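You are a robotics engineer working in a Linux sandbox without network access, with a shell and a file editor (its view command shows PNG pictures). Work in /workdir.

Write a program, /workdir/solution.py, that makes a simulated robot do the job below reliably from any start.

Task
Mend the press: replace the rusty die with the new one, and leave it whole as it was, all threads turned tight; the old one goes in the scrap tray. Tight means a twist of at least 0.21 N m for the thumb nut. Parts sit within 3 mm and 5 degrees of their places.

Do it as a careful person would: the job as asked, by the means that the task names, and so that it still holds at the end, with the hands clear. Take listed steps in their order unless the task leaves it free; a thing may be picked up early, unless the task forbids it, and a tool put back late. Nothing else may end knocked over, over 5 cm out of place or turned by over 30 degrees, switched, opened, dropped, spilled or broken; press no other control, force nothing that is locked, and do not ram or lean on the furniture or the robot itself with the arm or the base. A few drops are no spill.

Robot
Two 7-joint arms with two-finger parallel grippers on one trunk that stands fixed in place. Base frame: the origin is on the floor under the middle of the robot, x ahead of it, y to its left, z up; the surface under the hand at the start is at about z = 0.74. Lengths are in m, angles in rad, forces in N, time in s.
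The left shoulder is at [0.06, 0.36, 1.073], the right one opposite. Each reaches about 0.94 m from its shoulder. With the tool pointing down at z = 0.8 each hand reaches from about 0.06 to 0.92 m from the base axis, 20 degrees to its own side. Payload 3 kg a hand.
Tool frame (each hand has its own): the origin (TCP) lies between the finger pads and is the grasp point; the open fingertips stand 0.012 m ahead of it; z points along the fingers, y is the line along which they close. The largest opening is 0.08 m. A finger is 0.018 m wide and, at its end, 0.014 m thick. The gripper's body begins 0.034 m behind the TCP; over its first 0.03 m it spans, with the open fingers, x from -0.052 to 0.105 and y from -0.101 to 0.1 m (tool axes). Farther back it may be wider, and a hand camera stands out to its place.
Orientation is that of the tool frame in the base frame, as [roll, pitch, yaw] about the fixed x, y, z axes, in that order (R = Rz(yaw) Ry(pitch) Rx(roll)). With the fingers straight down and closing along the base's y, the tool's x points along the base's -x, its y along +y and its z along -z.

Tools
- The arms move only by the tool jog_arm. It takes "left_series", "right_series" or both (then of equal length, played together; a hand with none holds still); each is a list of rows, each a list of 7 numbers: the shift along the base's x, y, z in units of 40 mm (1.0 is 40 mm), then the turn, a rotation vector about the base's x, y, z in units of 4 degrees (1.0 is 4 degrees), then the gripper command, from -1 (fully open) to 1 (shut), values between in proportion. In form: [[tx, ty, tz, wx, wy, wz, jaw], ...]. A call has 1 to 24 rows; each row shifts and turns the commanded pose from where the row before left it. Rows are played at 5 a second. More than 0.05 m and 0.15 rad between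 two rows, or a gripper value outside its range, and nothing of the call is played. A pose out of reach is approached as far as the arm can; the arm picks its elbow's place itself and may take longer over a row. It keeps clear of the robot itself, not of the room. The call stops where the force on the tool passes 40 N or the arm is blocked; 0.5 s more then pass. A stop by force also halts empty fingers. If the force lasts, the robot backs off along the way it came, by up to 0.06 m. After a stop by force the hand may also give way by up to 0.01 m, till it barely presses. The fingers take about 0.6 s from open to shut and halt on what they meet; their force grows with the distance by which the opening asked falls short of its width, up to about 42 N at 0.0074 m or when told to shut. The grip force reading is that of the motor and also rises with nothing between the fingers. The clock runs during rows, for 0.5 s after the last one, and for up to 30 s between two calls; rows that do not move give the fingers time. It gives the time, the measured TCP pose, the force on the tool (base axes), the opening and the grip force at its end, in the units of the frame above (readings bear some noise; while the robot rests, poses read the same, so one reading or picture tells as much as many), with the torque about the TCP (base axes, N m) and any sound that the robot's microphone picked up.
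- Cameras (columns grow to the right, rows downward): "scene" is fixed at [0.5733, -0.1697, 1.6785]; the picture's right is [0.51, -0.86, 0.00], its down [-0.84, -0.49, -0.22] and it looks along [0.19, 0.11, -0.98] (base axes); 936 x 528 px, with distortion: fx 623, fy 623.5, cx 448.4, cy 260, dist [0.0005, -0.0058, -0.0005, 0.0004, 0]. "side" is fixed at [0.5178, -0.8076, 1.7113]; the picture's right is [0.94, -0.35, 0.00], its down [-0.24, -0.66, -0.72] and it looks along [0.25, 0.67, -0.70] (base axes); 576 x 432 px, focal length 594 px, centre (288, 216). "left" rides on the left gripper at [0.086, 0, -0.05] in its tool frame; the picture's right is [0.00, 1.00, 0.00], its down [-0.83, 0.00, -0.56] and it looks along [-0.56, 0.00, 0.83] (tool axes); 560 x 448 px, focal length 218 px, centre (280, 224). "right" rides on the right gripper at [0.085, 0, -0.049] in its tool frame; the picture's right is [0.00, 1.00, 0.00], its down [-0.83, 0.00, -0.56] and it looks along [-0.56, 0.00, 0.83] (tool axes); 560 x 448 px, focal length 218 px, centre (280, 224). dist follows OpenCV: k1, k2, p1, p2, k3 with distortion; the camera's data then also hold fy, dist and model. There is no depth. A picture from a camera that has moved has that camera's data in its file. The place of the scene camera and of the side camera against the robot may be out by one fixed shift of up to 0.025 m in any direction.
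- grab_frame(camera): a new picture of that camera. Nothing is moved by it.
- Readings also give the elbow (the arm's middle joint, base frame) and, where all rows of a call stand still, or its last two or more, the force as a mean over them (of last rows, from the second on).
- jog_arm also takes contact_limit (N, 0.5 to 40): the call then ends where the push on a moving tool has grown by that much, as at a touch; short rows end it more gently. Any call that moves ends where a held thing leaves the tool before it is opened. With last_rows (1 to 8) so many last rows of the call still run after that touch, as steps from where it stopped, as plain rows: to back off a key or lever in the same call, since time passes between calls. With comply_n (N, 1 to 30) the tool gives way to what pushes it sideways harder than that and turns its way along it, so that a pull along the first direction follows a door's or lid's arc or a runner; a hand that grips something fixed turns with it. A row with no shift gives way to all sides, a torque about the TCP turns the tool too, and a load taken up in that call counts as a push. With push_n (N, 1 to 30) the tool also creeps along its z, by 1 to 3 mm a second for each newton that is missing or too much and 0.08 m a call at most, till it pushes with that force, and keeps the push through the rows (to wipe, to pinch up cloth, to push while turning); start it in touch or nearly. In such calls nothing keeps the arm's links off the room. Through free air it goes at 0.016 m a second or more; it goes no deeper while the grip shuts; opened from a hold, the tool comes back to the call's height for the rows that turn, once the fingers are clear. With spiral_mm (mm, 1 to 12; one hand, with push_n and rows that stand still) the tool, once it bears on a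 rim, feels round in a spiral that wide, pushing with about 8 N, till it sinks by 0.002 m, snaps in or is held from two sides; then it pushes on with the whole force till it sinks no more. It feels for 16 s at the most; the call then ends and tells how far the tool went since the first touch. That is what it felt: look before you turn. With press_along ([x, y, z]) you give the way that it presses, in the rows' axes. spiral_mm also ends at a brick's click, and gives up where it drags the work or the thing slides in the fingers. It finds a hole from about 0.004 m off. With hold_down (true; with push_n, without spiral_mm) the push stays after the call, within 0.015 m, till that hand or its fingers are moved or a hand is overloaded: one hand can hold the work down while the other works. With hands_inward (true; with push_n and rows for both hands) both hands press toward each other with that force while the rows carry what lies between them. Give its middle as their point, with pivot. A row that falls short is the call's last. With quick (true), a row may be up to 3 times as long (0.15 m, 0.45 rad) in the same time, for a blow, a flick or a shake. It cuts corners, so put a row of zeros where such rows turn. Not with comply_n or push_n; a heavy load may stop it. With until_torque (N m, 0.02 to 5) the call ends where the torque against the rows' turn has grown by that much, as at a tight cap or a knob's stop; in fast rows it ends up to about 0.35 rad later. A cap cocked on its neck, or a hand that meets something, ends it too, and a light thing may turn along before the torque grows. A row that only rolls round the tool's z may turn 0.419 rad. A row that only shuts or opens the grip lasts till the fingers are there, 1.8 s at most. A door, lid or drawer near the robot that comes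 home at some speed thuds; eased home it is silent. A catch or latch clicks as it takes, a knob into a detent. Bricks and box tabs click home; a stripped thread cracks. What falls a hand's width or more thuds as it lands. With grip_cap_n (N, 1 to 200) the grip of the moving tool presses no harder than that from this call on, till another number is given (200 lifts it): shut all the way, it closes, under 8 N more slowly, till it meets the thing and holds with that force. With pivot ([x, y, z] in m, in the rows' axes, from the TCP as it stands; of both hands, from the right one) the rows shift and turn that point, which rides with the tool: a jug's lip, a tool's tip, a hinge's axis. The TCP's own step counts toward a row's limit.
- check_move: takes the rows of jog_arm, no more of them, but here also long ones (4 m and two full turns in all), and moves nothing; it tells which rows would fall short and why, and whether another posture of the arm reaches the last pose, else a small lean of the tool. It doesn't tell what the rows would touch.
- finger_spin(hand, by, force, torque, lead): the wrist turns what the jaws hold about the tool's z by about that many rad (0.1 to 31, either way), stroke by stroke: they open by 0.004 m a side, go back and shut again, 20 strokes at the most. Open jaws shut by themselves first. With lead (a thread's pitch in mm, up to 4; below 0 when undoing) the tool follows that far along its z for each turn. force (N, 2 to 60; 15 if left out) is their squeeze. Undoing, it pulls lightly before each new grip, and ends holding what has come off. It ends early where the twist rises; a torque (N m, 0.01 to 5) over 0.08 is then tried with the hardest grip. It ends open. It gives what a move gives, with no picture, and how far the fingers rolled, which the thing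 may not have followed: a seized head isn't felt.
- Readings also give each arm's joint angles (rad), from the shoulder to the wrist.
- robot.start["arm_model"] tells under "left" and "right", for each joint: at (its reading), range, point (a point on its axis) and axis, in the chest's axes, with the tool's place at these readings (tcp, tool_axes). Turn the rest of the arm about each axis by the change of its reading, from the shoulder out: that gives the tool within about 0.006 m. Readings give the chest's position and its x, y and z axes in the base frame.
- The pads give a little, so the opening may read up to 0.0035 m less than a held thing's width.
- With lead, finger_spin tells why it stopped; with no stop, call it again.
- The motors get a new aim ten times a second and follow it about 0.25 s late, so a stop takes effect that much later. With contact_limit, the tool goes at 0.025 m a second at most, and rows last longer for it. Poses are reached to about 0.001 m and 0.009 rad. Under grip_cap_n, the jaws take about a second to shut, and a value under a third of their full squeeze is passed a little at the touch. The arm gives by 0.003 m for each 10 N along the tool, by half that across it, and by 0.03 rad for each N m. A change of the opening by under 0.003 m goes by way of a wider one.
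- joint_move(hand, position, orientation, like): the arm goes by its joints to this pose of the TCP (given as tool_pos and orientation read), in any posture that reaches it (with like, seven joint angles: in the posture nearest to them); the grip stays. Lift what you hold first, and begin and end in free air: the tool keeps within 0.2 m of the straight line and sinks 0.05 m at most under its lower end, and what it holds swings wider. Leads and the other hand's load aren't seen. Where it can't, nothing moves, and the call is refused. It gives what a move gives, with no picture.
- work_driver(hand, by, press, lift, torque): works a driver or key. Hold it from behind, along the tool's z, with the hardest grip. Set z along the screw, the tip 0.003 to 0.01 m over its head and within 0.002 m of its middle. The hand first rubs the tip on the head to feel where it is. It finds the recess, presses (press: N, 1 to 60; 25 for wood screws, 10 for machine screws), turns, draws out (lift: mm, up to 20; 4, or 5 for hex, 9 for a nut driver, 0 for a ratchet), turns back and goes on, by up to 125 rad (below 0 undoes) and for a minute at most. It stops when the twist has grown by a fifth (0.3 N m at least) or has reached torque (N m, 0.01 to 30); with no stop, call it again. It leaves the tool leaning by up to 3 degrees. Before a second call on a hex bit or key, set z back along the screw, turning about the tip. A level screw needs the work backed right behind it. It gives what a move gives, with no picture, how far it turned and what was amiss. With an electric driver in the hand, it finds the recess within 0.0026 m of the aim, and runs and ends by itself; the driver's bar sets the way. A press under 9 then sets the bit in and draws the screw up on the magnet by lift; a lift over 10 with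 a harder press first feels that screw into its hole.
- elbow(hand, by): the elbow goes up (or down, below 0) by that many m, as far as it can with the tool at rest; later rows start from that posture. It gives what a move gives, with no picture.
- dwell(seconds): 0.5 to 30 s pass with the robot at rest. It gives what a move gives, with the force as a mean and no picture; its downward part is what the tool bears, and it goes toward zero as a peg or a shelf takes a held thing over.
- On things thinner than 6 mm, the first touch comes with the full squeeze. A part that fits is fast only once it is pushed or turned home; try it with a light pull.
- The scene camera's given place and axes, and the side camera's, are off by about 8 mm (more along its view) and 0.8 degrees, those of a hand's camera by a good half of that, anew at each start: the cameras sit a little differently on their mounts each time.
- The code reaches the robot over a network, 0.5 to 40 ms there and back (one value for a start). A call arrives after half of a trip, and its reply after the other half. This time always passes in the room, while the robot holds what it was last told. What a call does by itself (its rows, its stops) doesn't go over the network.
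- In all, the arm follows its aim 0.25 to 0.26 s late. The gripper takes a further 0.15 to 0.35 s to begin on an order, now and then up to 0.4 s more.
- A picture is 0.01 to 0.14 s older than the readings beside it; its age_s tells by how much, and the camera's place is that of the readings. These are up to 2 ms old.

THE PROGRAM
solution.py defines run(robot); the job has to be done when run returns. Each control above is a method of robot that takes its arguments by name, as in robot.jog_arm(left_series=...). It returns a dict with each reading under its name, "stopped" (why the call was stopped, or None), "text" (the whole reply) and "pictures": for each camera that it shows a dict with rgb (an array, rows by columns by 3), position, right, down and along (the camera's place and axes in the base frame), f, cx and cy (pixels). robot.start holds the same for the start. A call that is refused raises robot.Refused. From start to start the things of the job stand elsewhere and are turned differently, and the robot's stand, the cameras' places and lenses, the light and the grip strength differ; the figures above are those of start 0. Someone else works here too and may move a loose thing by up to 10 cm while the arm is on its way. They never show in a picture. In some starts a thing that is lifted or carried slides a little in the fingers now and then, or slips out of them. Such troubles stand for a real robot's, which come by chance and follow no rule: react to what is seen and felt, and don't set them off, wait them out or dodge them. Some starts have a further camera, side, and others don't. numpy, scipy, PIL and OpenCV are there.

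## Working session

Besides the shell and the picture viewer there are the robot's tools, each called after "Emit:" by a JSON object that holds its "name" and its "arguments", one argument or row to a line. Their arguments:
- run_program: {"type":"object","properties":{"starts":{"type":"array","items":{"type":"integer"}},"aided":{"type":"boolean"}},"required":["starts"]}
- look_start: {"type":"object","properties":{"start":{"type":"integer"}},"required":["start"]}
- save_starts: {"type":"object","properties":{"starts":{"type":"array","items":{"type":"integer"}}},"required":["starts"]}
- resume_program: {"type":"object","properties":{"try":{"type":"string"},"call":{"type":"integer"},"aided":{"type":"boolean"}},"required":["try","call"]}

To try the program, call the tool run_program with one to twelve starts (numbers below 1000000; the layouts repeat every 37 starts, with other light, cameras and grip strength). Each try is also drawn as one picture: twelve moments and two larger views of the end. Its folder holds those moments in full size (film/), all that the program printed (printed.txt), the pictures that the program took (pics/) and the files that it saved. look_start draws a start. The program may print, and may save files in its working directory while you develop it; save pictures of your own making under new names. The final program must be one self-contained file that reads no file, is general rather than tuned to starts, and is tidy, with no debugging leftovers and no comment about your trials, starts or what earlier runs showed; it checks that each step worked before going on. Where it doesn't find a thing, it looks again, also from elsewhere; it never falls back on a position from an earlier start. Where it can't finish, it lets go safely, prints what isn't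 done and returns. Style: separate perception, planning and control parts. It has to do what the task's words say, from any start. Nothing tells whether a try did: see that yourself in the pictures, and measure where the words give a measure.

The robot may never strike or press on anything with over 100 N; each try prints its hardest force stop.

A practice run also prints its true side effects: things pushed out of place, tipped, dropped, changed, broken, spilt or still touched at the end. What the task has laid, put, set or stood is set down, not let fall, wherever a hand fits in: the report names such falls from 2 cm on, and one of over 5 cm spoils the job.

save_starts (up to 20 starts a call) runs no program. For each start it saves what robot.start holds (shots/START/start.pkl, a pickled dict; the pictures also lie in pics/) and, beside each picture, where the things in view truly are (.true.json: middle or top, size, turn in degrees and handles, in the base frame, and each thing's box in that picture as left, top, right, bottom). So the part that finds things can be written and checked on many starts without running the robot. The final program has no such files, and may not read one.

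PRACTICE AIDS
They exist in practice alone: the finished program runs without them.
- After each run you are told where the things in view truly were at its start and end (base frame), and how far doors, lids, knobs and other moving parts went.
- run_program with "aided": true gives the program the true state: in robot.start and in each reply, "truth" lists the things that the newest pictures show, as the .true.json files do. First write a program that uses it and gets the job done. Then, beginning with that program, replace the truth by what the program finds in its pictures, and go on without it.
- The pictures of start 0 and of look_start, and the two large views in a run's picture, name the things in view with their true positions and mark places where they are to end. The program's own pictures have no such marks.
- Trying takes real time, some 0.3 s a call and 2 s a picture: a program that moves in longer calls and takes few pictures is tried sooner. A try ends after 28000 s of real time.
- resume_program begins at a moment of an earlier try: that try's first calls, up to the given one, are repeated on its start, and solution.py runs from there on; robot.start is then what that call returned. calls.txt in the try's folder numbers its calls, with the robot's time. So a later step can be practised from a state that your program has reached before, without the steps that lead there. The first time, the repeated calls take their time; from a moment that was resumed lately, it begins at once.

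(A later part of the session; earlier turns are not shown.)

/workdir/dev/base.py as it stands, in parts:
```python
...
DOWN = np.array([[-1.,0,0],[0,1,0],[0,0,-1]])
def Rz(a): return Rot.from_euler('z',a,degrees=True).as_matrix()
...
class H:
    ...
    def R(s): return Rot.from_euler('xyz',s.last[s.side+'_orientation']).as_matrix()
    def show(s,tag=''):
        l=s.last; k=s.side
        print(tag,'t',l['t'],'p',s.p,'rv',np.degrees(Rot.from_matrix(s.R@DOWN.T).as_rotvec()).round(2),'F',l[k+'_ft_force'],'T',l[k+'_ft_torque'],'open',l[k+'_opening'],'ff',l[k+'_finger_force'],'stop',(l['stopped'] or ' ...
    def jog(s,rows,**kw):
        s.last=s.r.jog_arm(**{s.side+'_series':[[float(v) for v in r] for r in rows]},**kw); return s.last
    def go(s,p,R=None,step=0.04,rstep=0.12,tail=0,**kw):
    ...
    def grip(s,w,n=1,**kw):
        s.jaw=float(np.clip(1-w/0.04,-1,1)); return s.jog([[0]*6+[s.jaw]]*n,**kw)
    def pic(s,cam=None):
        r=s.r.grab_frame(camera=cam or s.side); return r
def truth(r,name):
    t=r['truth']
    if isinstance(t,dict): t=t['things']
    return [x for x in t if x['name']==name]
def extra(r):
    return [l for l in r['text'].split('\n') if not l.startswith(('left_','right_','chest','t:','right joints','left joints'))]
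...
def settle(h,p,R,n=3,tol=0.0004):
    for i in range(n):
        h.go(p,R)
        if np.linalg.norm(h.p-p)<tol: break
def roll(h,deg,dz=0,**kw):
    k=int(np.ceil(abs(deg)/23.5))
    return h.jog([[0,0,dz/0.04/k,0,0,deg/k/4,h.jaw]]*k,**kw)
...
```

```bash
cd /workdir; grep -v "0.599, 0.3" runs/010_start1/printed.txt | cut -c1-190; tail -2 runs/010_start1/calls.txt
```

```text
grip t 506.2 p [ 0.6005 -0.2983  0.7545] rv [-0.03 -0.23 -0.09] F [-0.7, 0.2, 0.4] T [0.01, 0.0, 0.03] open 0.0287 ff 17.8 stop 
above [0, 0] t 514.2 p [ 0.7688 -0.0727  0.8452] rv [  -0.22    0.23 -149.92] F [-0.3, -0.3, -1.0] T [-0.04, 0.01, 0.01] open 0.0287 ff 17.8 stop 
  down t 515.9 p [ 0.7688 -0.0729  0.8381] rv [  -0.22    0.23 -149.92] F [0.6, 0.5, 0.8] T [0.0, 0.02, -0.02] open 0.0287 ff 17.6 stop stopped in row 5 (right hand): the force on the tool c
   T thumb nut [0.769, -0.073, 0.83] -15.0 0 [0.823, 0.838]
  comply t 518.9 p [ 0.7684 -0.073   0.8302] rv [  -0.07    0.27 -150.03] F [-0.4, 1.1, 6.6] T [-0.03, 0.07, -0.07] open 0.0287 ff 16.9 stop 
   T thumb nut [0.768, -0.073, 0.822] -15.0 0 [0.815, 0.83]
above [0.001, 0] t 520.6 p [ 0.7693 -0.0732  0.8445] rv [   0.24   -0.3  -149.86] F [0.3, -1.1, -1.3] T [0.06, 0.0, 0.0] open 0.0287 ff 17.1 stop 
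  down t 522.2 p [ 0.7686 -0.0726  0.8382] rv [   0.09   -0.34 -149.86] F [-1.2, -1.0, -0.1] T [0.01, -0.02, -0.02] open 0.0287 ff 17.4 stop stopped in row 5 (right hand): the force on the t
   T thumb nut [0.768, -0.073, 0.83] -15.0 1 [0.823, 0.838]
  comply t 525.1 p [ 0.7679 -0.0733  0.8305] rv [   0.37   -0.19 -149.86] F [0.5, 0.9, 4.4] T [0.03, 0.07, 0.02] open 0.0287 ff 17.3 stop 
   T thumb nut [0.768, -0.073, 0.822] -15.0 0 [0.815, 0.83]
above [0.002, 0] t 528.3 p [ 0.7707 -0.0733  0.844 ] rv [  -0.22    0.23 -149.92] F [0.2, 0.3, -0.8] T [0.01, -0.02, 0.0] open 0.0287 ff 17.5 stop 
  down t 529.8 p [ 0.7708 -0.0733  0.8401] rv [  -0.22    0.23 -149.92] F [-0.4, -0.4, 0.0] T [0.0, 0.01, 0.01] open 0.0287 ff 17.2 stop stopped in row 5 (right hand): the force on the tool 
   T thumb nut [0.771, -0.073, 0.832] -15.0 0 [0.825, 0.839]
  comply t 532.7 p [ 0.771  -0.0732  0.8401] rv [   0.12    0.16 -149.92] F [1.8, -0.4, 5.5] T [-0.01, 0.04, 0.0] open 0.0287 ff 17.2 stop 
   T thumb nut [0.771, -0.073, 0.832] -15.0 0 [0.825, 0.839]
  spiral t 536.0 p [ 0.7681 -0.0731  0.831 ] rv [  -0.41    0.02 -149.92] F [-0.1, 0.5, 1.2] T [-0.01, 0.02, -0.02] open 0.0287 ff 17.3 stop stopped in row 3 (right hand): it sank and bears 
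['the right tool went since the first touch: [-0.003, -0.0002, -0.0093]', 'stopped in row 3 (right hand): it sank and bears again, or is held from two sides; the commanded pose is now the me
   T thumb nut [0.768, -0.073, 0.822] -15.0 0 [0.815, 0.829]
above [0, 0.002] t 537.9 p [ 0.7681 -0.071   0.8443] rv [   0.13    0.4  -149.86] F [0.1, -0.2, -0.8] T [-0.03, -0.02, 0.03] open 0.0287 ff 17.3 stop 
  down t 539.4 p [ 0.7681 -0.071   0.8406] rv [   0.13    0.4  -149.86] F [-0.4, 0.8, 0.2] T [0.02, -0.03, 0.0] open 0.0287 ff 18.1 stop stopped in row 5 (right hand): the force on the tool 
   T thumb nut [0.768, -0.071, 0.832] -15.0 1 [0.825, 0.839]
  comply t 542.4 p [ 0.7676 -0.0728  0.8355] rv [   0.08    0.31 -149.98] F [0.0, -3.1, 0.5] T [-0.03, 0.0, 0.0] open 0.0287 ff 17.4 stop 
   T thumb nut [0.768, -0.073, 0.827] -15.0 1 [0.82, 0.834]
  spiral t 547.1 p [ 0.7679 -0.0736  0.8311] rv [   0.45    0.41 -149.86] F [0.0, -0.3, 0.7] T [-0.01, 0.0, -0.02] open 0.0287 ff 17.5 stop stopped in row 3 (right hand): it sank and bears a
['the right tool went since the first touch: [0.0, 0.0, 0.0]', 'stopped in row 3 (right hand): it sank and bears again, or is held from two sides; the commanded pose is now the measured one'
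   T thumb nut [0.768, -0.073, 0.822] -15.0 0 [0.815, 0.829]
above [0.003, 0] t 550.4 p [ 0.7711 -0.0727  0.845 ] rv [   0.34    0.22 -150.32] F [0.2, -0.1, -1.3] T [-0.05, 0.02, 0.04] open 0.0287 ff 17.5 stop 
  down t 552.0 p [ 0.7714 -0.0729  0.8409] rv [   0.19    0.18 -150.32] F [0.0, 0.0, 0.3] T [0.02, 0.01, 0.03] open 0.0287 ff 17.2 stop stopped in row 5 (right hand): the force on the tool c
   T thumb nut [0.772, -0.073, 0.832] -15.0 0 [0.825, 0.839]
  comply t 554.9 p [ 0.7715 -0.0729  0.8409] rv [   0.45    0.41 -150.32] F [0.8, 0.4, 3.8] T [0.03, 0.03, -0.01] open 0.0287 ff 17.6 stop 
   T thumb nut [0.772, -0.073, 0.832] -15.0 0 [0.825, 0.839]
  spiral t 560.2 p [ 0.7678 -0.0734  0.8314] rv [   0.6    -0.13 -150.32] F [2.0, 0.2, -0.4] T [0.03, 0.07, -0.02] open 0.0287 ff 17.0 stop stopped in row 3 (right hand): it sank and bears a
['the right tool went since the first touch: [-0.0037, -0.0006, -0.0094]', 'stopped in row 3 (right hand): it sank and bears again, or is held from two sides; the commanded pose is now the m
   T thumb nut [0.768, -0.073, 0.822] -15.0 0 [0.815, 0.83]
  down t 564.9 p [ 0.7678 -0.0734  0.8316] rv [   0.01   -0.04 -149.92] F [-0.1, 0.6, -0.3] T [-0.02, -0.02, 0.04] open 0.0287 ff 17.5 stop stopped in row 8 (right hand): the force on the to
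press t 565.7 p [ 0.7678 -0.0734  0.8316] rv [   0.01   -0.04 -149.92] F [-0.9, 0.0, 1.7] T [0.01, 0.01, 0.02] open 0.0287 ff 17.4 stop 
turn t 568.6 p [ 0.7681 -0.0736  0.8305] rv [  0.01  -0.16 -70.39] F [-0.9, 0.7, 3.4] T [0.0, 0.04, 0.01] open 0.0287 ff 17.2 stop 
[]
   T thumb nut [0.768, -0.073, 0.822] 65.0 0 [0.815, 0.829]
press t 576.2 p [ 0.7679 -0.0734  0.8307] rv [   0.33   -0.04 -150.09] F [-0.7, -0.3, 2.2] T [0.04, 0.01, -0.02] open 0.0293 ff 17.2 stop 
turn t 579.1 p [ 0.7681 -0.0735  0.8299] rv [  0.11  -0.23 -70.22] F [-1.4, 0.8, 2.1] T [0.0, 0.0, -0.04] open 0.0293 ff 17.2 stop 
[]
   T thumb nut [0.768, -0.073, 0.821] 145.0 0 [0.814, 0.828]
press t 586.9 p [ 0.768  -0.0733  0.8292] rv [   0.18   -0.08 -149.92] F [-0.3, -0.5, 1.8] T [0.03, 0.01, 0.03] open 0.0293 ff 20.4 stop 
turn t 589.8 p [ 0.7681 -0.0733  0.8284] rv [  0.35  -0.1  -70.34] F [-1.0, -0.4, 2.6] T [0.0, 0.03, 0.01] open 0.0293 ff 20.8 stop 
[]
   T thumb nut [0.768, -0.073, 0.82] -136.0 0 [0.813, 0.827]
press t 597.2 p [ 0.768  -0.0733  0.8281] rv [   0.22   -0.23 -150.09] F [-0.2, -0.7, 2.1] T [-0.02, 0.02, 0.03] open 0.0284 ff 17.2 stop 
turn t 600.1 p [ 0.7681 -0.0734  0.8271] rv [  0.28  -0.2  -70.34] F [-1.3, -1.2, 4.7] T [0.0, 0.06, 0.02] open 0.0284 ff 17.3 stop 
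[]
   T thumb nut [0.768, -0.073, 0.819] -56.0 0 [0.812, 0.826]
press t 608.2 p [ 0.7681 -0.0734  0.8271] rv [   0.22   -0.23 -150.09] F [-0.9, 0.3, 2.1] T [-0.02, 0.0, -0.02] open 0.0293 ff 17.7 stop 
turn t 611.1 p [ 0.768  -0.0734  0.8262] rv [  0.22   0.14 -70.22] F [-1.1, -0.1, 3.4] T [0.05, 0.04, -0.06] open 0.0293 ff 16.8 stop 
[]
   T thumb nut [0.768, -0.073, 0.818] 24.0 0 [0.811, 0.825]
press t 619.1 p [ 0.7676 -0.0734  0.8261] rv [   0.29    0.12 -150.21] F [-1.0, 0.1, 2.8] T [-0.02, 0.03, 0.01] open 0.0296 ff 17.4 stop 
turn t 622.0 p [ 0.768  -0.0737  0.8249] rv [  0.38  -0.05 -70.16] F [0.0, -0.1, 3.0] T [0.01, 0.02, -0.03] open 0.0296 ff 17.5 stop 
[]
   T thumb nut [0.768, -0.073, 0.817] 104.0 0 [0.81, 0.824]
press t 628.9 p [ 0.7674 -0.0738  0.8244] rv [   0.11   -0.42 -150.09] F [-3.8, -1.8, 2.6] T [-0.01, -0.06, 0.0] open 0.0287 ff 17.4 stop 
turn t 631.9 p [ 0.7683 -0.0741  0.8236] rv [  0.25  -0.03 -70.22] F [0.2, -0.7, 3.2] T [-0.07, -0.14, 0.04] open 0.0286 ff 17.6 stop 
[]
   T thumb nut [0.768, -0.073, 0.816] -176.0 0 [0.809, 0.823]
press t 639.4 p [ 0.7677 -0.0734  0.8233] rv [   0.26   -0.06 -149.92] F [-0.9, -0.6, 3.1] T [0.0, 0.01, 0.03] open 0.0293 ff 20.7 stop 
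turn t 642.1 p [ 0.769  -0.0736  0.8222] rv [  0.1    0.1  -14.19] F [0.5, -0.2, 1.6] T [-0.17, -0.04, 0.06] open 0.0287 ff 18.5 stop stopped in row 11 (right hand): the torque grew by the a
['stopped in row 11 (right hand): the torque grew by the amount asked; the commanded pose is now the measured one']
   T thumb nut [0.768, -0.073, 0.815] -30.0 0 [0.808, 0.822]
480 642.1 s jog_arm
481 642.1 s grab_frame
```

```bash
cd /workdir; cat > dev/e9.py <<'E'
def run(robot):
    r=H(robot,'right'); r.grip(0.042); r.show('open'); roll(r,130); settle(r,np.array([0.768,-0.0734,0.8222]),Rz(115)@DOWN)
    r.grip(0,grip_cap_n=200); r.show('grip')
    for i in range(40):
        r.jog([[0,0,0,0,0,-0.75,1]]+[[0,0,0,0,0,0,1]]*3); r.show('t'); print([x['yaw'] for x in truth(r.pic(),'thumb nut') if x['centre'][1]<0],extra(r.last))
        if r.last['right_ft_torque'][2]>0.42: break
    for i in range(2):
        r.last=robot.dwell(seconds=2); r.show('dwell')
    for i in range(14):
        r.jog([[0,0,0,0,0,0.5,1]]+[[0,0,0,0,0,0,1]]*3); r.show('u'); print([x['yaw'] for x in truth(r.pic(),'thumb nut') if x['centre'][1]<0],extra(r.last))
E
cat dev/base.py dev/e9.py > solution.py
```

```text
(no output)
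```

Emit:
{"name": "resume_program", "arguments": {
  "try": "010_start1",
  "call": 481,
  "aided": true
}}

```text
start 1: the program ran to its end; ended at 714 s after 94 calls; force stops 0; side effects: former nut1 is still touched; picture: runs/011_start1/film.png
truly, at the start (base frame, m): new die middle [0.699, -0.163, 0.753], turned 63.0 degrees; punch bridge middle [0.768, -0.015, 0.807], turned -90.0 degrees; thumb nut middle [0.768, 0.043, 0.815], turned -90.0 degrees; thumb nut middle [0.768, -0.073, 0.815], turned -90.0 degrees; rusty die middle [0.768, -0.015, 0.765], turned -90.0 degrees; former scrap top [0.828, 0.255, 0.744], turned -90.0 degrees; kitting block middle [0.818, -0.265, 0.749], turned -90.0 degrees
truly, at the end (base frame, m): new die middle [0.699, -0.163, 0.753], turned 63.0 degrees; punch bridge middle [0.768, -0.015, 0.807], turned -90.0 degrees; thumb nut middle [0.599, 0.3, 0.747], turned -85.0 degrees; thumb nut middle [0.768, -0.073, 0.815], turned -22.0 degrees; rusty die middle [0.768, -0.015, 0.765], turned -91.0 degrees; former scrap top [0.828, 0.255, 0.744], turned -90.0 degrees; kitting block middle [0.818, -0.265, 0.749], turned -90.0 degrees; press leaflet middle [1.064, 0.0, 0.873], turned -89.0 degrees; scrap tray middle [0.828, 0.255, 0.756], turned -90.0 degrees
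t 688.0 p [ 0.7684 -0.0729  0.8222] rv [ 0.15 -0.2  31.2 ] F [2.2, -0.8, 0.1] T [-0.13, -0.16, 0.1] open 0.0286 ff 35.4 stop 
[-45.0] []
t t 689.4 p [ 0.7682 -0.0731  0.8222] rv [ 0.05 -0.29 28.28] F [2.2, -1.9, -0.7] T [-0.01, -0.09, 0.46] open 0.0286 ff 35.2 stop 
[-45.0] []
dwell t 692.0 p [ 0.7682 -0.0731  0.8222] rv [ 0.01 -0.18 28.11] F [2.3, -2.4, -0.5] T [0.01, -0.03, 0.29] open 0.0286 ff 34.9 stop 
dwell t 694.5 p [ 0.7682 -0.0731  0.8222] rv [ 0.01 -0.18 28.11] F [1.7, -2.2, 0.4] T [-0.26, -0.08, 0.3] open 0.0286 ff 34.7 stop 
u t 695.8 p [ 0.7681 -0.0733  0.8222] rv [-0.   -0.12 29.71] F [2.8, -1.6, -1.6] T [0.1, 0.0, -0.22] open 0.0286 ff 35.0 stop 
[-45.0] []
u t 697.2 p [ 0.7681 -0.0734  0.8222] rv [ 0.15  0.22 31.49] F [0.3, -4.5, 1.2] T [0.1, 0.19, -0.24] open 0.0286 ff 34.9 stop 
[-45.0] []
u t 699.3 p [ 0.7681 -0.0733  0.8222] rv [ 0.23 -0.05 33.61] F [1.1, -1.4, 0.5] T [0.21, 0.25, -0.26] open 0.0285 ff 34.8 stop 
[-44.0] []
u t 700.7 p [ 0.7681 -0.0733  0.8222] rv [ 0.12 -0.08 35.33] F [-0.1, -0.8, 3.2] T [0.09, 0.19, -0.22] open 0.0285 ff 34.4 stop 
[-42.0] []
u t 702.0 p [ 0.7681 -0.0733  0.8221] rv [ 0.13 -0.08 37.62] F [-1.3, 0.3, 2.5] T [0.04, 0.22, -0.18] open 0.0285 ff 35.5 stop 
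[-40.0] []
u t 703.4 p [ 0.7681 -0.0733  0.8221] rv [ 0.09  0.03 39.28] F [-3.0, -0.2, 3.7] T [-0.21, -0.24, -0.01] open 0.0285 ff 34.7 stop 
[-38.0] []
u t 704.8 p [ 0.7681 -0.0733  0.8221] rv [ 0.09  0.03 41.63] F [0.0, -0.2, 2.7] T [0.08, 0.2, -0.25] open 0.0285 ff 35.1 stop 
[-36.0] []
u t 706.1 p [ 0.7681 -0.0733  0.8221] rv [ 0.09  0.03 43.52] F [0.1, -0.2, 3.2] T [0.05, 0.17, -0.15] open 0.0285 ff 34.8 stop 
[-34.0] []
u t 707.5 p [ 0.7681 -0.0733  0.8221] rv [ 0.09  0.04 45.7 ] F [-1.6, -0.8, 4.3] T [0.08, 0.22, -0.11] open 0.0285 ff 35.1 stop 
[-32.0] []
u t 708.9 p [ 0.7681 -0.0733  0.8221] rv [ 0.09  0.04 47.59] F [-3.0, -1.1, 5.1] T [-0.08, -0.16, -0.02] open 0.0283 ff 35.4 stop 
[-30.0] []
u t 710.2 p [ 0.7681 -0.0733  0.8221] rv [ 0.09  0.04 49.48] F [-1.5, -0.9, 5.5] T [-0.06, -0.05, -0.02] open 0.0283 ff 35.1 stop 
[-28.0] []
u t 711.6 p [ 0.7681 -0.0733  0.8221] rv [ 0.03  0.15 51.49] F [-0.4, -1.0, 3.6] T [0.03, -0.12, -0.05] open 0.0283 ff 35.1 stop 
[-26.0] []
u t 712.9 p [ 0.7681 -0.0733  0.8222] rv [ 0.03  0.15 53.89] F [-1.3, -1.7, 3.0] T [0.0, 0.08, -0.06] open 0.0289 ff 34.6 stop 
[-24.0] []
u t 714.3 p [ 0.7681 -0.0733  0.8222] rv [ 0.03  0.15 55.61] F [0.8, -0.6, 3.2] T [-0.04, 0.13, -0.04] open 0.0289 ff 35.0 stop 
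[-22.0] []
```

```bash
cd /workdir; cat runs/011_start1/printed.txt | sed 's/p \[.*rv/rv/' | tr '\n' ' ' | sed 's/\[\] /\n/g' | cut -c1-250
```

```text
open t 643.6 rv [  0.11   0.1  -14.3 ] F [0.3, 0.1, 0.2] T [-0.05, -0.01, 0.0] open 0.0415 ff 0.0 stop  grip t 648.9 rv [  0.28   0.19 114.68] F [1.8, 1.5, 0.8] T [-0.06, 0.0, 0.07] open 0.0292 ff 35.4 stop  t t 650.2 rv [  0.17   0.01 111.99] F [0.3
t t 651.6 rv [  0.19  -0.19 108.9 ] F [2.5, 2.2, 0.6] T [0.05, -0.11, 0.04] open 0.0288 ff 34.6 stop  [-30.0] 
t t 653.0 rv [  0.14   0.19 105.97] F [0.4, -0.7, -1.3] T [0.01, -0.03, 0.08] open 0.0285 ff 35.0 stop  [-30.0] 
t t 654.3 rv [  0.15   0.19 103.28] F [-3.7, -2.0, 2.2] T [0.12, -0.13, 0.21] open 0.0285 ff 34.8 stop  [-32.0] 
t t 655.7 rv [  0.07   0.08 100.42] F [1.3, 1.0, -0.5] T [0.11, -0.19, 0.24] open 0.0285 ff 35.3 stop  [-34.0] 
t t 657.0 rv [ 0.11 -0.07 97.44] F [0.8, 1.4, 1.0] T [0.07, -0.3, 0.17] open 0.0285 ff 35.1 stop  [-37.0] 
t t 658.4 rv [ 0.11 -0.07 94.51] F [2.5, 1.8, -0.5] T [0.11, -0.19, 0.24] open 0.0285 ff 34.6 stop  [-39.0] 
t t 659.8 rv [ 0.07 -0.11 91.48] F [2.0, 0.9, 0.2] T [0.04, -0.23, 0.27] open 0.0286 ff 35.2 stop  [-42.0] 
t t 661.1 rv [ 0.16 -0.11 88.5 ] F [3.3, 1.8, -0.1] T [0.05, 0.15, 0.2] open 0.0287 ff 34.9 stop  [-43.0] 
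t t 662.5 rv [ 0.14 -0.21 85.52] F [-1.7, 0.5, 2.1] T [-0.01, -0.16, 0.4] open 0.0292 ff 35.3 stop  [-43.0] 
t t 663.8 rv [ 0.15 -0.21 82.31] F [2.9, 0.5, 0.3] T [0.06, -0.08, 0.22] open 0.0293 ff 35.1 stop  [-43.0] 
t t 665.2 rv [ 0.19 -0.17 79.22] F [2.2, 1.3, 0.7] T [0.0, -0.17, 0.1] open 0.0294 ff 34.9 stop  [-43.0] 
t t 666.7 rv [ 0.17 -0.18 76.29] F [2.3, 0.4, -0.6] T [0.02, 0.25, 0.05] open 0.0295 ff 34.9 stop  [-43.0] 
t t 668.1 rv [ 0.31 -0.15 73.2 ] F [1.2, 1.4, 0.3] T [-0.01, -0.05, 0.2] open 0.0294 ff 35.3 stop  [-43.0] 
t t 669.5 rv [ 0.1  -0.08 69.99] F [3.0, 1.1, 0.3] T [0.09, 0.33, -0.01] open 0.0291 ff 34.6 stop  [-43.0] 
t t 670.8 rv [ 0.21 -0.15 67.01] F [1.7, 0.0, 0.5] T [0.0, -0.26, -0.08] open 0.0288 ff 35.5 stop  [-43.0] 
t t 672.2 rv [ 0.14 -0.27 63.69] F [-0.3, 1.7, 0.2] T [-0.04, -0.32, -0.16] open 0.0288 ff 34.8 stop  [-43.0] 
t t 674.3 rv [ 0.18 -0.24 61.23] F [1.7, 0.7, 0.5] T [0.07, 0.06, 0.02] open 0.0287 ff 34.6 stop  [-44.0] 
t t 675.6 rv [ 0.17 -0.25 58.7 ] F [2.0, 0.4, -0.5] T [0.06, -0.1, 0.3] open 0.0288 ff 35.2 stop  [-44.0] 
t t 677.0 rv [ 0.33 -0.16 55.73] F [-1.6, -1.7, -0.2] T [-0.14, -0.17, 0.4] open 0.0289 ff 34.9 stop  [-44.0] 
t t 678.4 rv [ 0.22 -0.22 52.52] F [0.7, 0.0, 0.3] T [0.01, -0.13, 0.19] open 0.0289 ff 35.0 stop  [-44.0] 
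t t 679.7 rv [ 0.37 -0.29 49.42] F [2.3, -0.2, 0.7] T [-0.18, -0.24, 0.26] open 0.0293 ff 35.3 stop  [-45.0] 
t t 681.1 rv [ 0.02  0.01 46.1 ] F [2.9, -1.8, 0.2] T [-0.14, -0.21, 0.17] open 0.0294 ff 34.7 stop  [-45.0] 
t t 682.5 rv [ 0.09  0.03 43.12] F [1.8, -1.1, 0.4] T [0.06, 0.13, 0.04] open 0.0293 ff 35.3 stop  [-45.0] 
t t 683.8 rv [ 0.2   0.07 40.31] F [0.5, 0.5, -0.7] T [-0.01, -0.08, 0.2] open 0.0293 ff 35.3 stop  [-45.0] 
t t 685.3 rv [ 0.24 -0.04 36.88] F [1.9, 0.1, 0.4] T [0.13, 0.21, -0.1] open 0.0292 ff 35.1 stop  [-45.0] 
t t 686.7 rv [ 0.27 -0.16 33.72] F [2.9, -1.6, 0.1] T [0.15, 0.2, -0.11] open 0.0285 ff 34.9 stop  [-45.0] 
t t 688.0 rv [ 0.15 -0.2  31.2 ] F [2.2, -0.8, 0.1] T [-0.13, -0.16, 0.1] open 0.0286 ff 35.4 stop  [-45.0] 
t t 689.4 rv [ 0.05 -0.29 28.28] F [2.2, -1.9, -0.7] T [-0.01, -0.09, 0.46] open 0.0286 ff 35.2 stop  [-45.0] 
dwell t 692.0 rv [ 0.01 -0.18 28.11] F [2.3, -2.4, -0.5] T [0.01, -0.03, 0.29] open 0.0286 ff 34.9 stop  dwell t 694.5 rv [ 0.01 -0.18 28.11] F [1.7, -2.2, 0.4] T [-0.26, -0.08, 0.3] open 0.0286 ff 34.7 stop  u t 695.8 rv [-0.   -0.12 29.71] F [2.8, 
u t 697.2 rv [ 0.15  0.22 31.49] F [0.3, -4.5, 1.2] T [0.1, 0.19, -0.24] open 0.0286 ff 34.9 stop  [-45.0] 
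u t 699.3 rv [ 0.23 -0.05 33.61] F [1.1, -1.4, 0.5] T [0.21, 0.25, -0.26] open 0.0285 ff 34.8 stop  [-44.0] 
u t 700.7 rv [ 0.12 -0.08 35.33] F [-0.1, -0.8, 3.2] T [0.09, 0.19, -0.22] open 0.0285 ff 34.4 stop  [-42.0] 
u t 702.0 rv [ 0.13 -0.08 37.62] F [-1.3, 0.3, 2.5] T [0.04, 0.22, -0.18] open 0.0285 ff 35.5 stop  [-40.0] 
u t 703.4 rv [ 0.09  0.03 39.28] F [-3.0, -0.2, 3.7] T [-0.21, -0.24, -0.01] open 0.0285 ff 34.7 stop  [-38.0] 
u t 704.8 rv [ 0.09  0.03 41.63] F [0.0, -0.2, 2.7] T [0.08, 0.2, -0.25] open 0.0285 ff 35.1 stop  [-36.0] 
u t 706.1 rv [ 0.09  0.03 43.52] F [0.1, -0.2, 3.2] T [0.05, 0.17, -0.15] open 0.0285 ff 34.8 stop  [-34.0] 
u t 707.5 rv [ 0.09  0.04 45.7 ] F [-1.6, -0.8, 4.3] T [0.08, 0.22, -0.11] open 0.0285 ff 35.1 stop  [-32.0] 
u t 708.9 rv [ 0.09  0.04 47.59] F [-3.0, -1.1, 5.1] T [-0.08, -0.16, -0.02] open 0.0283 ff 35.4 stop  [-30.0] 
u t 710.2 rv [ 0.09  0.04 49.48] F [-1.5, -0.9, 5.5] T [-0.06, -0.05, -0.02] open 0.0283 ff 35.1 stop  [-28.0] 
u t 711.6 rv [ 0.03  0.15 51.49] F [-0.4, -1.0, 3.6] T [0.03, -0.12, -0.05] open 0.0283 ff 35.1 stop  [-26.0] 
u t 712.9 rv [ 0.03  0.15 53.89] F [-1.3, -1.7, 3.0] T [0.0, 0.08, -0.06] open 0.0289 ff 34.6 stop  [-24.0] 
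u t 714.3 rv [ 0.03  0.15 55.61] F [0.8, -0.6, 3.2] T [-0.04, 0.13, -0.04] open 0.0289 ff 35.0 stop  [-22.0] 
```

```bash
cd /workdir; cat > dev/e10.py <<'E'
def yw(r): return [x['yaw'] for x in truth(r.pic(),'thumb nut') if x['centre'][1]<0]
def run(robot):
    r=H(robot,'right'); r.grip(0.042); r.show('open'); roll(r,105); settle(r,np.array([0.768,-0.0734,0.8222]),Rz(90)@DOWN)
    for tq in (0.12,0.17,0.21,0.25,0.3,0.4,0.6):
        settle(r,np.array([0.768,-0.0734,0.8222]),Rz(90)@DOWN)
        r.last=robot.finger_spin(hand='right',by=1.5,force=30,lead=1.25,torque=tq); r.show('spin %s'%tq); print(yw(r),extra(r.last))
    r.grip(0,grip_cap_n=200)
    for i in range(10):
        r.jog([[0,0,0,0,0,0.75,1]]+[[0,0,0,0,0,0,1]]*1)
        T=[r.jog([[0,0,0,0,0,0,1]])['right_ft_torque'][2] for k in range(5)]
        r.show('u'); print(yw(r),T)
E
cat dev/base.py dev/e10.py > solution.py
```

```text
(no output)
```

Emit:
{"name": "resume_program", "arguments": {
  "try": "010_start1",
  "call": 481,
  "aided": true
}}

```text
start 1: the program ran to its end; ended at 794 s after 105 calls; force stops 0; side effects: former nut1 is still touched; picture: runs/012_start1/film.png
truly, at the start (base frame, m): new die middle [0.699, -0.163, 0.753], turned 63.0 degrees; punch bridge middle [0.768, -0.015, 0.807], turned -90.0 degrees; thumb nut middle [0.768, 0.043, 0.815], turned -90.0 degrees; thumb nut middle [0.768, -0.073, 0.815], turned -90.0 degrees; rusty die middle [0.768, -0.015, 0.765], turned -90.0 degrees; former scrap top [0.828, 0.255, 0.744], turned -90.0 degrees; kitting block middle [0.818, -0.265, 0.749], turned -90.0 degrees
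truly, at the end (base frame, m): new die middle [0.699, -0.163, 0.753], turned 63.0 degrees; punch bridge middle [0.768, -0.015, 0.807], turned -90.0 degrees; thumb nut middle [0.599, 0.3, 0.747], turned -85.0 degrees; thumb nut middle [0.768, -0.073, 0.815], turned -11.0 degrees; rusty die middle [0.768, -0.015, 0.765], turned -91.0 degrees; former scrap top [0.828, 0.255, 0.744], turned -90.0 degrees; kitting block middle [0.818, -0.265, 0.749], turned -90.0 degrees; press leaflet middle [1.064, 0.0, 0.873], turned -89.0 degrees; scrap tray middle [0.828, 0.255, 0.756], turned -90.0 degrees
t the wrist rose to the torque asked for
[-32.0] ['fingers rolled: 0.297', 'strokes: 2', 'stopped: the twist at the wrist rose to the torque asked for']
spin 0.3 t 724.2 p [ 0.7681 -0.0732  0.8222] rv [ 0.08  0.05 67.99] F [-0.2, -0.4, 0.3] T [0.0, 0.03, 0.0] open 0.0457 ff 0.1 stop the twist at the wrist rose to the torque asked for
[-37.0] ['fingers rolled: 0.314', 'strokes: 2', 'stopped: the twist at the wrist rose to the torque asked for']
spin 0.4 t 734.3 p [ 0.7678 -0.0732  0.8221] rv [-0.21 -0.01  4.04] F [-0.6, 0.5, 0.2] T [0.0, -0.01, 0.01] open 0.0446 ff 0.1 stop 
[-40.0] ['fingers rolled: 1.501', 'strokes: 2']
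spin 0.6 t 746.4 p [ 0.7674 -0.0734  0.8227] rv [0.02 0.   4.5 ] F [0.8, -0.2, 0.8] T [-0.04, 0.0, 0.01] open 0.0445 ff 0.1 stop 
[-41.0] ['fingers rolled: 1.501', 'strokes: 2']
u t 752.7 p [ 0.7674 -0.0734  0.8228] rv [0.03 0.   7.31] F [0.1, 0.4, -0.3] T [0.18, -0.09, 0.0] open 0.0285 ff 34.9 stop 
[-39.0] [-0.13, -0.08, 0.02, -0.05, 0.0]
u t 757.2 p [ 0.7674 -0.0734  0.8228] rv [ 0.02  0.   10.4 ] F [0.5, -0.7, 1.6] T [0.21, 0.0, -0.19] open 0.0285 ff 34.9 stop 
[-36.0] [0.04, -0.11, -0.1, 0.02, -0.19]
u t 761.9 p [ 0.7674 -0.0735  0.8227] rv [ 0.03  0.   13.44] F [0.2, -0.1, -0.5] T [0.17, 0.09, 0.0] open 0.0285 ff 35.2 stop 
[-33.0] [-0.25, -0.18, -0.06, -0.05, 0.0]
u t 766.4 p [ 0.7674 -0.0735  0.8227] rv [ 0.09  0.01 16.31] F [1.8, -0.2, -0.6] T [0.16, 0.13, -0.1] open 0.0285 ff 35.1 stop 
[-30.0] [-0.17, -0.15, -0.09, 0.05, -0.1]
u t 771.0 p [ 0.7674 -0.0736  0.8227] rv [ 0.09  0.02 19.23] F [3.0, 0.0, -0.2] T [0.1, 0.05, -0.09] open 0.0285 ff 35.0 stop 
[-27.0] [0.0, -0.07, -0.04, -0.03, -0.09]
u t 775.6 p [ 0.7675 -0.0736  0.8227] rv [ 0.07  0.13 22.21] F [0.6, -0.1, -0.9] T [-0.01, -0.11, -0.04] open 0.0285 ff 35.0 stop 
[-24.0] [-0.04, -0.07, -0.04, -0.06, -0.04]
u t 780.2 p [ 0.7675 -0.0737  0.8227] rv [ 0.06  0.13 25.59] F [-2.6, -1.8, 1.3] T [-0.03, -0.1, -0.03] open 0.0285 ff 34.6 stop 
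[-20.0] [-0.02, -0.06, -0.04, -0.01, -0.03]
u t 784.8 p [ 0.7675 -0.0737  0.8227] rv [ 0.06  0.13 28.51] F [0.3, -0.4, 1.5] T [0.0, -0.12, -0.02] open 0.0285 ff 35.3 stop 
[-17.0] [0.0, 0.01, 0.0, 0.02, -0.02]
u t 789.4 p [ 0.7675 -0.0737  0.8227] rv [ 0.17  0.17 31.6 ] F [-1.8, -1.0, 2.3] T [0.01, -0.07, -0.01] open 0.0285 ff 34.9 stop 
[-14.0] [0.01, -0.03, 0.02, -0.01, -0.01]
u t 794.0 p [ 0.7675 -0.0738  0.8228] rv [ 0.09  0.03 34.41] F [1.7, 0.3, 0.3] T [0.02, 0.1, -0.03] open 0.0285 ff 34.9 stop 
[-11.0] [0.0, -0.04, 0.0, 0.01, -0.03]
```

```bash
cd /workdir; head -16 runs/012_start1/printed.txt | sed 's/p \[.*rv/rv/' | cut -c1-350
```

```text
open t 643.6 rv [  0.11   0.1  -14.3 ] F [0.2, 0.9, -0.1] T [0.01, 0.0, 0.01] open 0.0415 ff 0.1 stop 
spin 0.12 t 662.1 rv [ 0.25  0.25 89.53] F [0.1, -0.7, -0.1] T [0.0, 0.02, -0.03] open 0.0452 ff 0.0 stop the twist at the wrist rose to the torque asked for
[-24.0] ['fingers rolled: 0.017', 'strokes: 2', 'stopped: the twist at the wrist rose to the torque asked for']
spin 0.17 t 676.4 rv [-0.1   0.16 77.61] F [-0.2, 0.5, 0.4] T [-0.03, -0.01, 0.01] open 0.0456 ff 0.1 stop the twist at the wrist rose to the torque asked for
[-28.0] ['fingers rolled: 0.035', 'strokes: 2', 'stopped: the twist at the wrist rose to the torque asked for']
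spin 0.21 t 692.1 rv [ 0.16 -0.26 73.6 ] F [0.5, -0.5, -0.3] T [0.0, 0.0, -0.03] open 0.0457 ff 0.0 stop the twist at the wrist rose to the torque asked for
[-32.0] ['fingers rolled: 0.035', 'strokes: 2', 'stopped: the twist at the wrist rose to the torque asked for']
spin 0.25 t 707.3 rv [ 0.04 -0.12 72.51] F [-0.1, 0.5, 0.7] T [0.02, 0.01, -0.02] open 0.0456 ff 0.0 stop the twist at the wrist rose to the torque asked for
[-32.0] ['fingers rolled: 0.297', 'strokes: 2', 'stopped: the twist at the wrist rose to the torque asked for']
spin 0.3 t 724.2 rv [ 0.08  0.05 67.99] F [-0.2, -0.4, 0.3] T [0.0, 0.03, 0.0] open 0.0457 ff 0.1 stop the twist at the wrist rose to the torque asked for
[-37.0] ['fingers rolled: 0.314', 'strokes: 2', 'stopped: the twist at the wrist rose to the torque asked for']
spin 0.4 t 734.3 rv [-0.21 -0.01  4.04] F [-0.6, 0.5, 0.2] T [0.0, -0.01, 0.01] open 0.0446 ff 0.1 stop 
[-40.0] ['fingers rolled: 1.501', 'strokes: 2']
spin 0.6 t 746.4 rv [0.02 0.   4.5 ] F [0.8, -0.2, 0.8] T [-0.04, 0.0, 0.01] open 0.0445 ff 0.1 stop 
[-41.0] ['fingers rolled: 1.501', 'strokes: 2']
u t 752.7 rv [0.03 0.   7.31] F [0.1, 0.4, -0.3] T [0.18, -0.09, 0.0] open 0.0285 ff 34.9 stop 
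```

```bash
cd /workdir; cat > dev/e11.py <<'E'
def yw(r): return [x['yaw'] for x in truth(r.pic(),'thumb nut') if x['centre'][1]<-0.02]
def run(robot):
    r=H(robot,'right'); r.grip(0.042); n=np.array([0.768,-0.0734,0.8212])
    r.go(n+[0,0,0.05],Rz(90)@DOWN); settle(r,n,Rz(90)@DOWN)
    def yaw(): return np.degrees(Rot.from_matrix(r.R@DOWN.T).as_rotvec()[2])
    def step(d,k=4):
        T=[r.jog([[0,0,0,0,0,d/4,1]])['right_ft_torque'][2]]
        T+=[r.jog([[0,0,0,0,0,0,1]])['right_ft_torque'][2] for i in range(k-1)]
        print('%.1f'%yaw(),yw(r),T,'mean %.2f'%np.mean(T),r.last['right_opening'],r.last['right_finger_force'])
    r.grip(0,grip_cap_n=200); r.show('grip'); print(yw(r))
    for i in range(16): step(2)
    print('tighten')
    for i in range(30): step(-2)
E
cat dev/base.py dev/e11.py > solution.py
```

```text
(no output)
```

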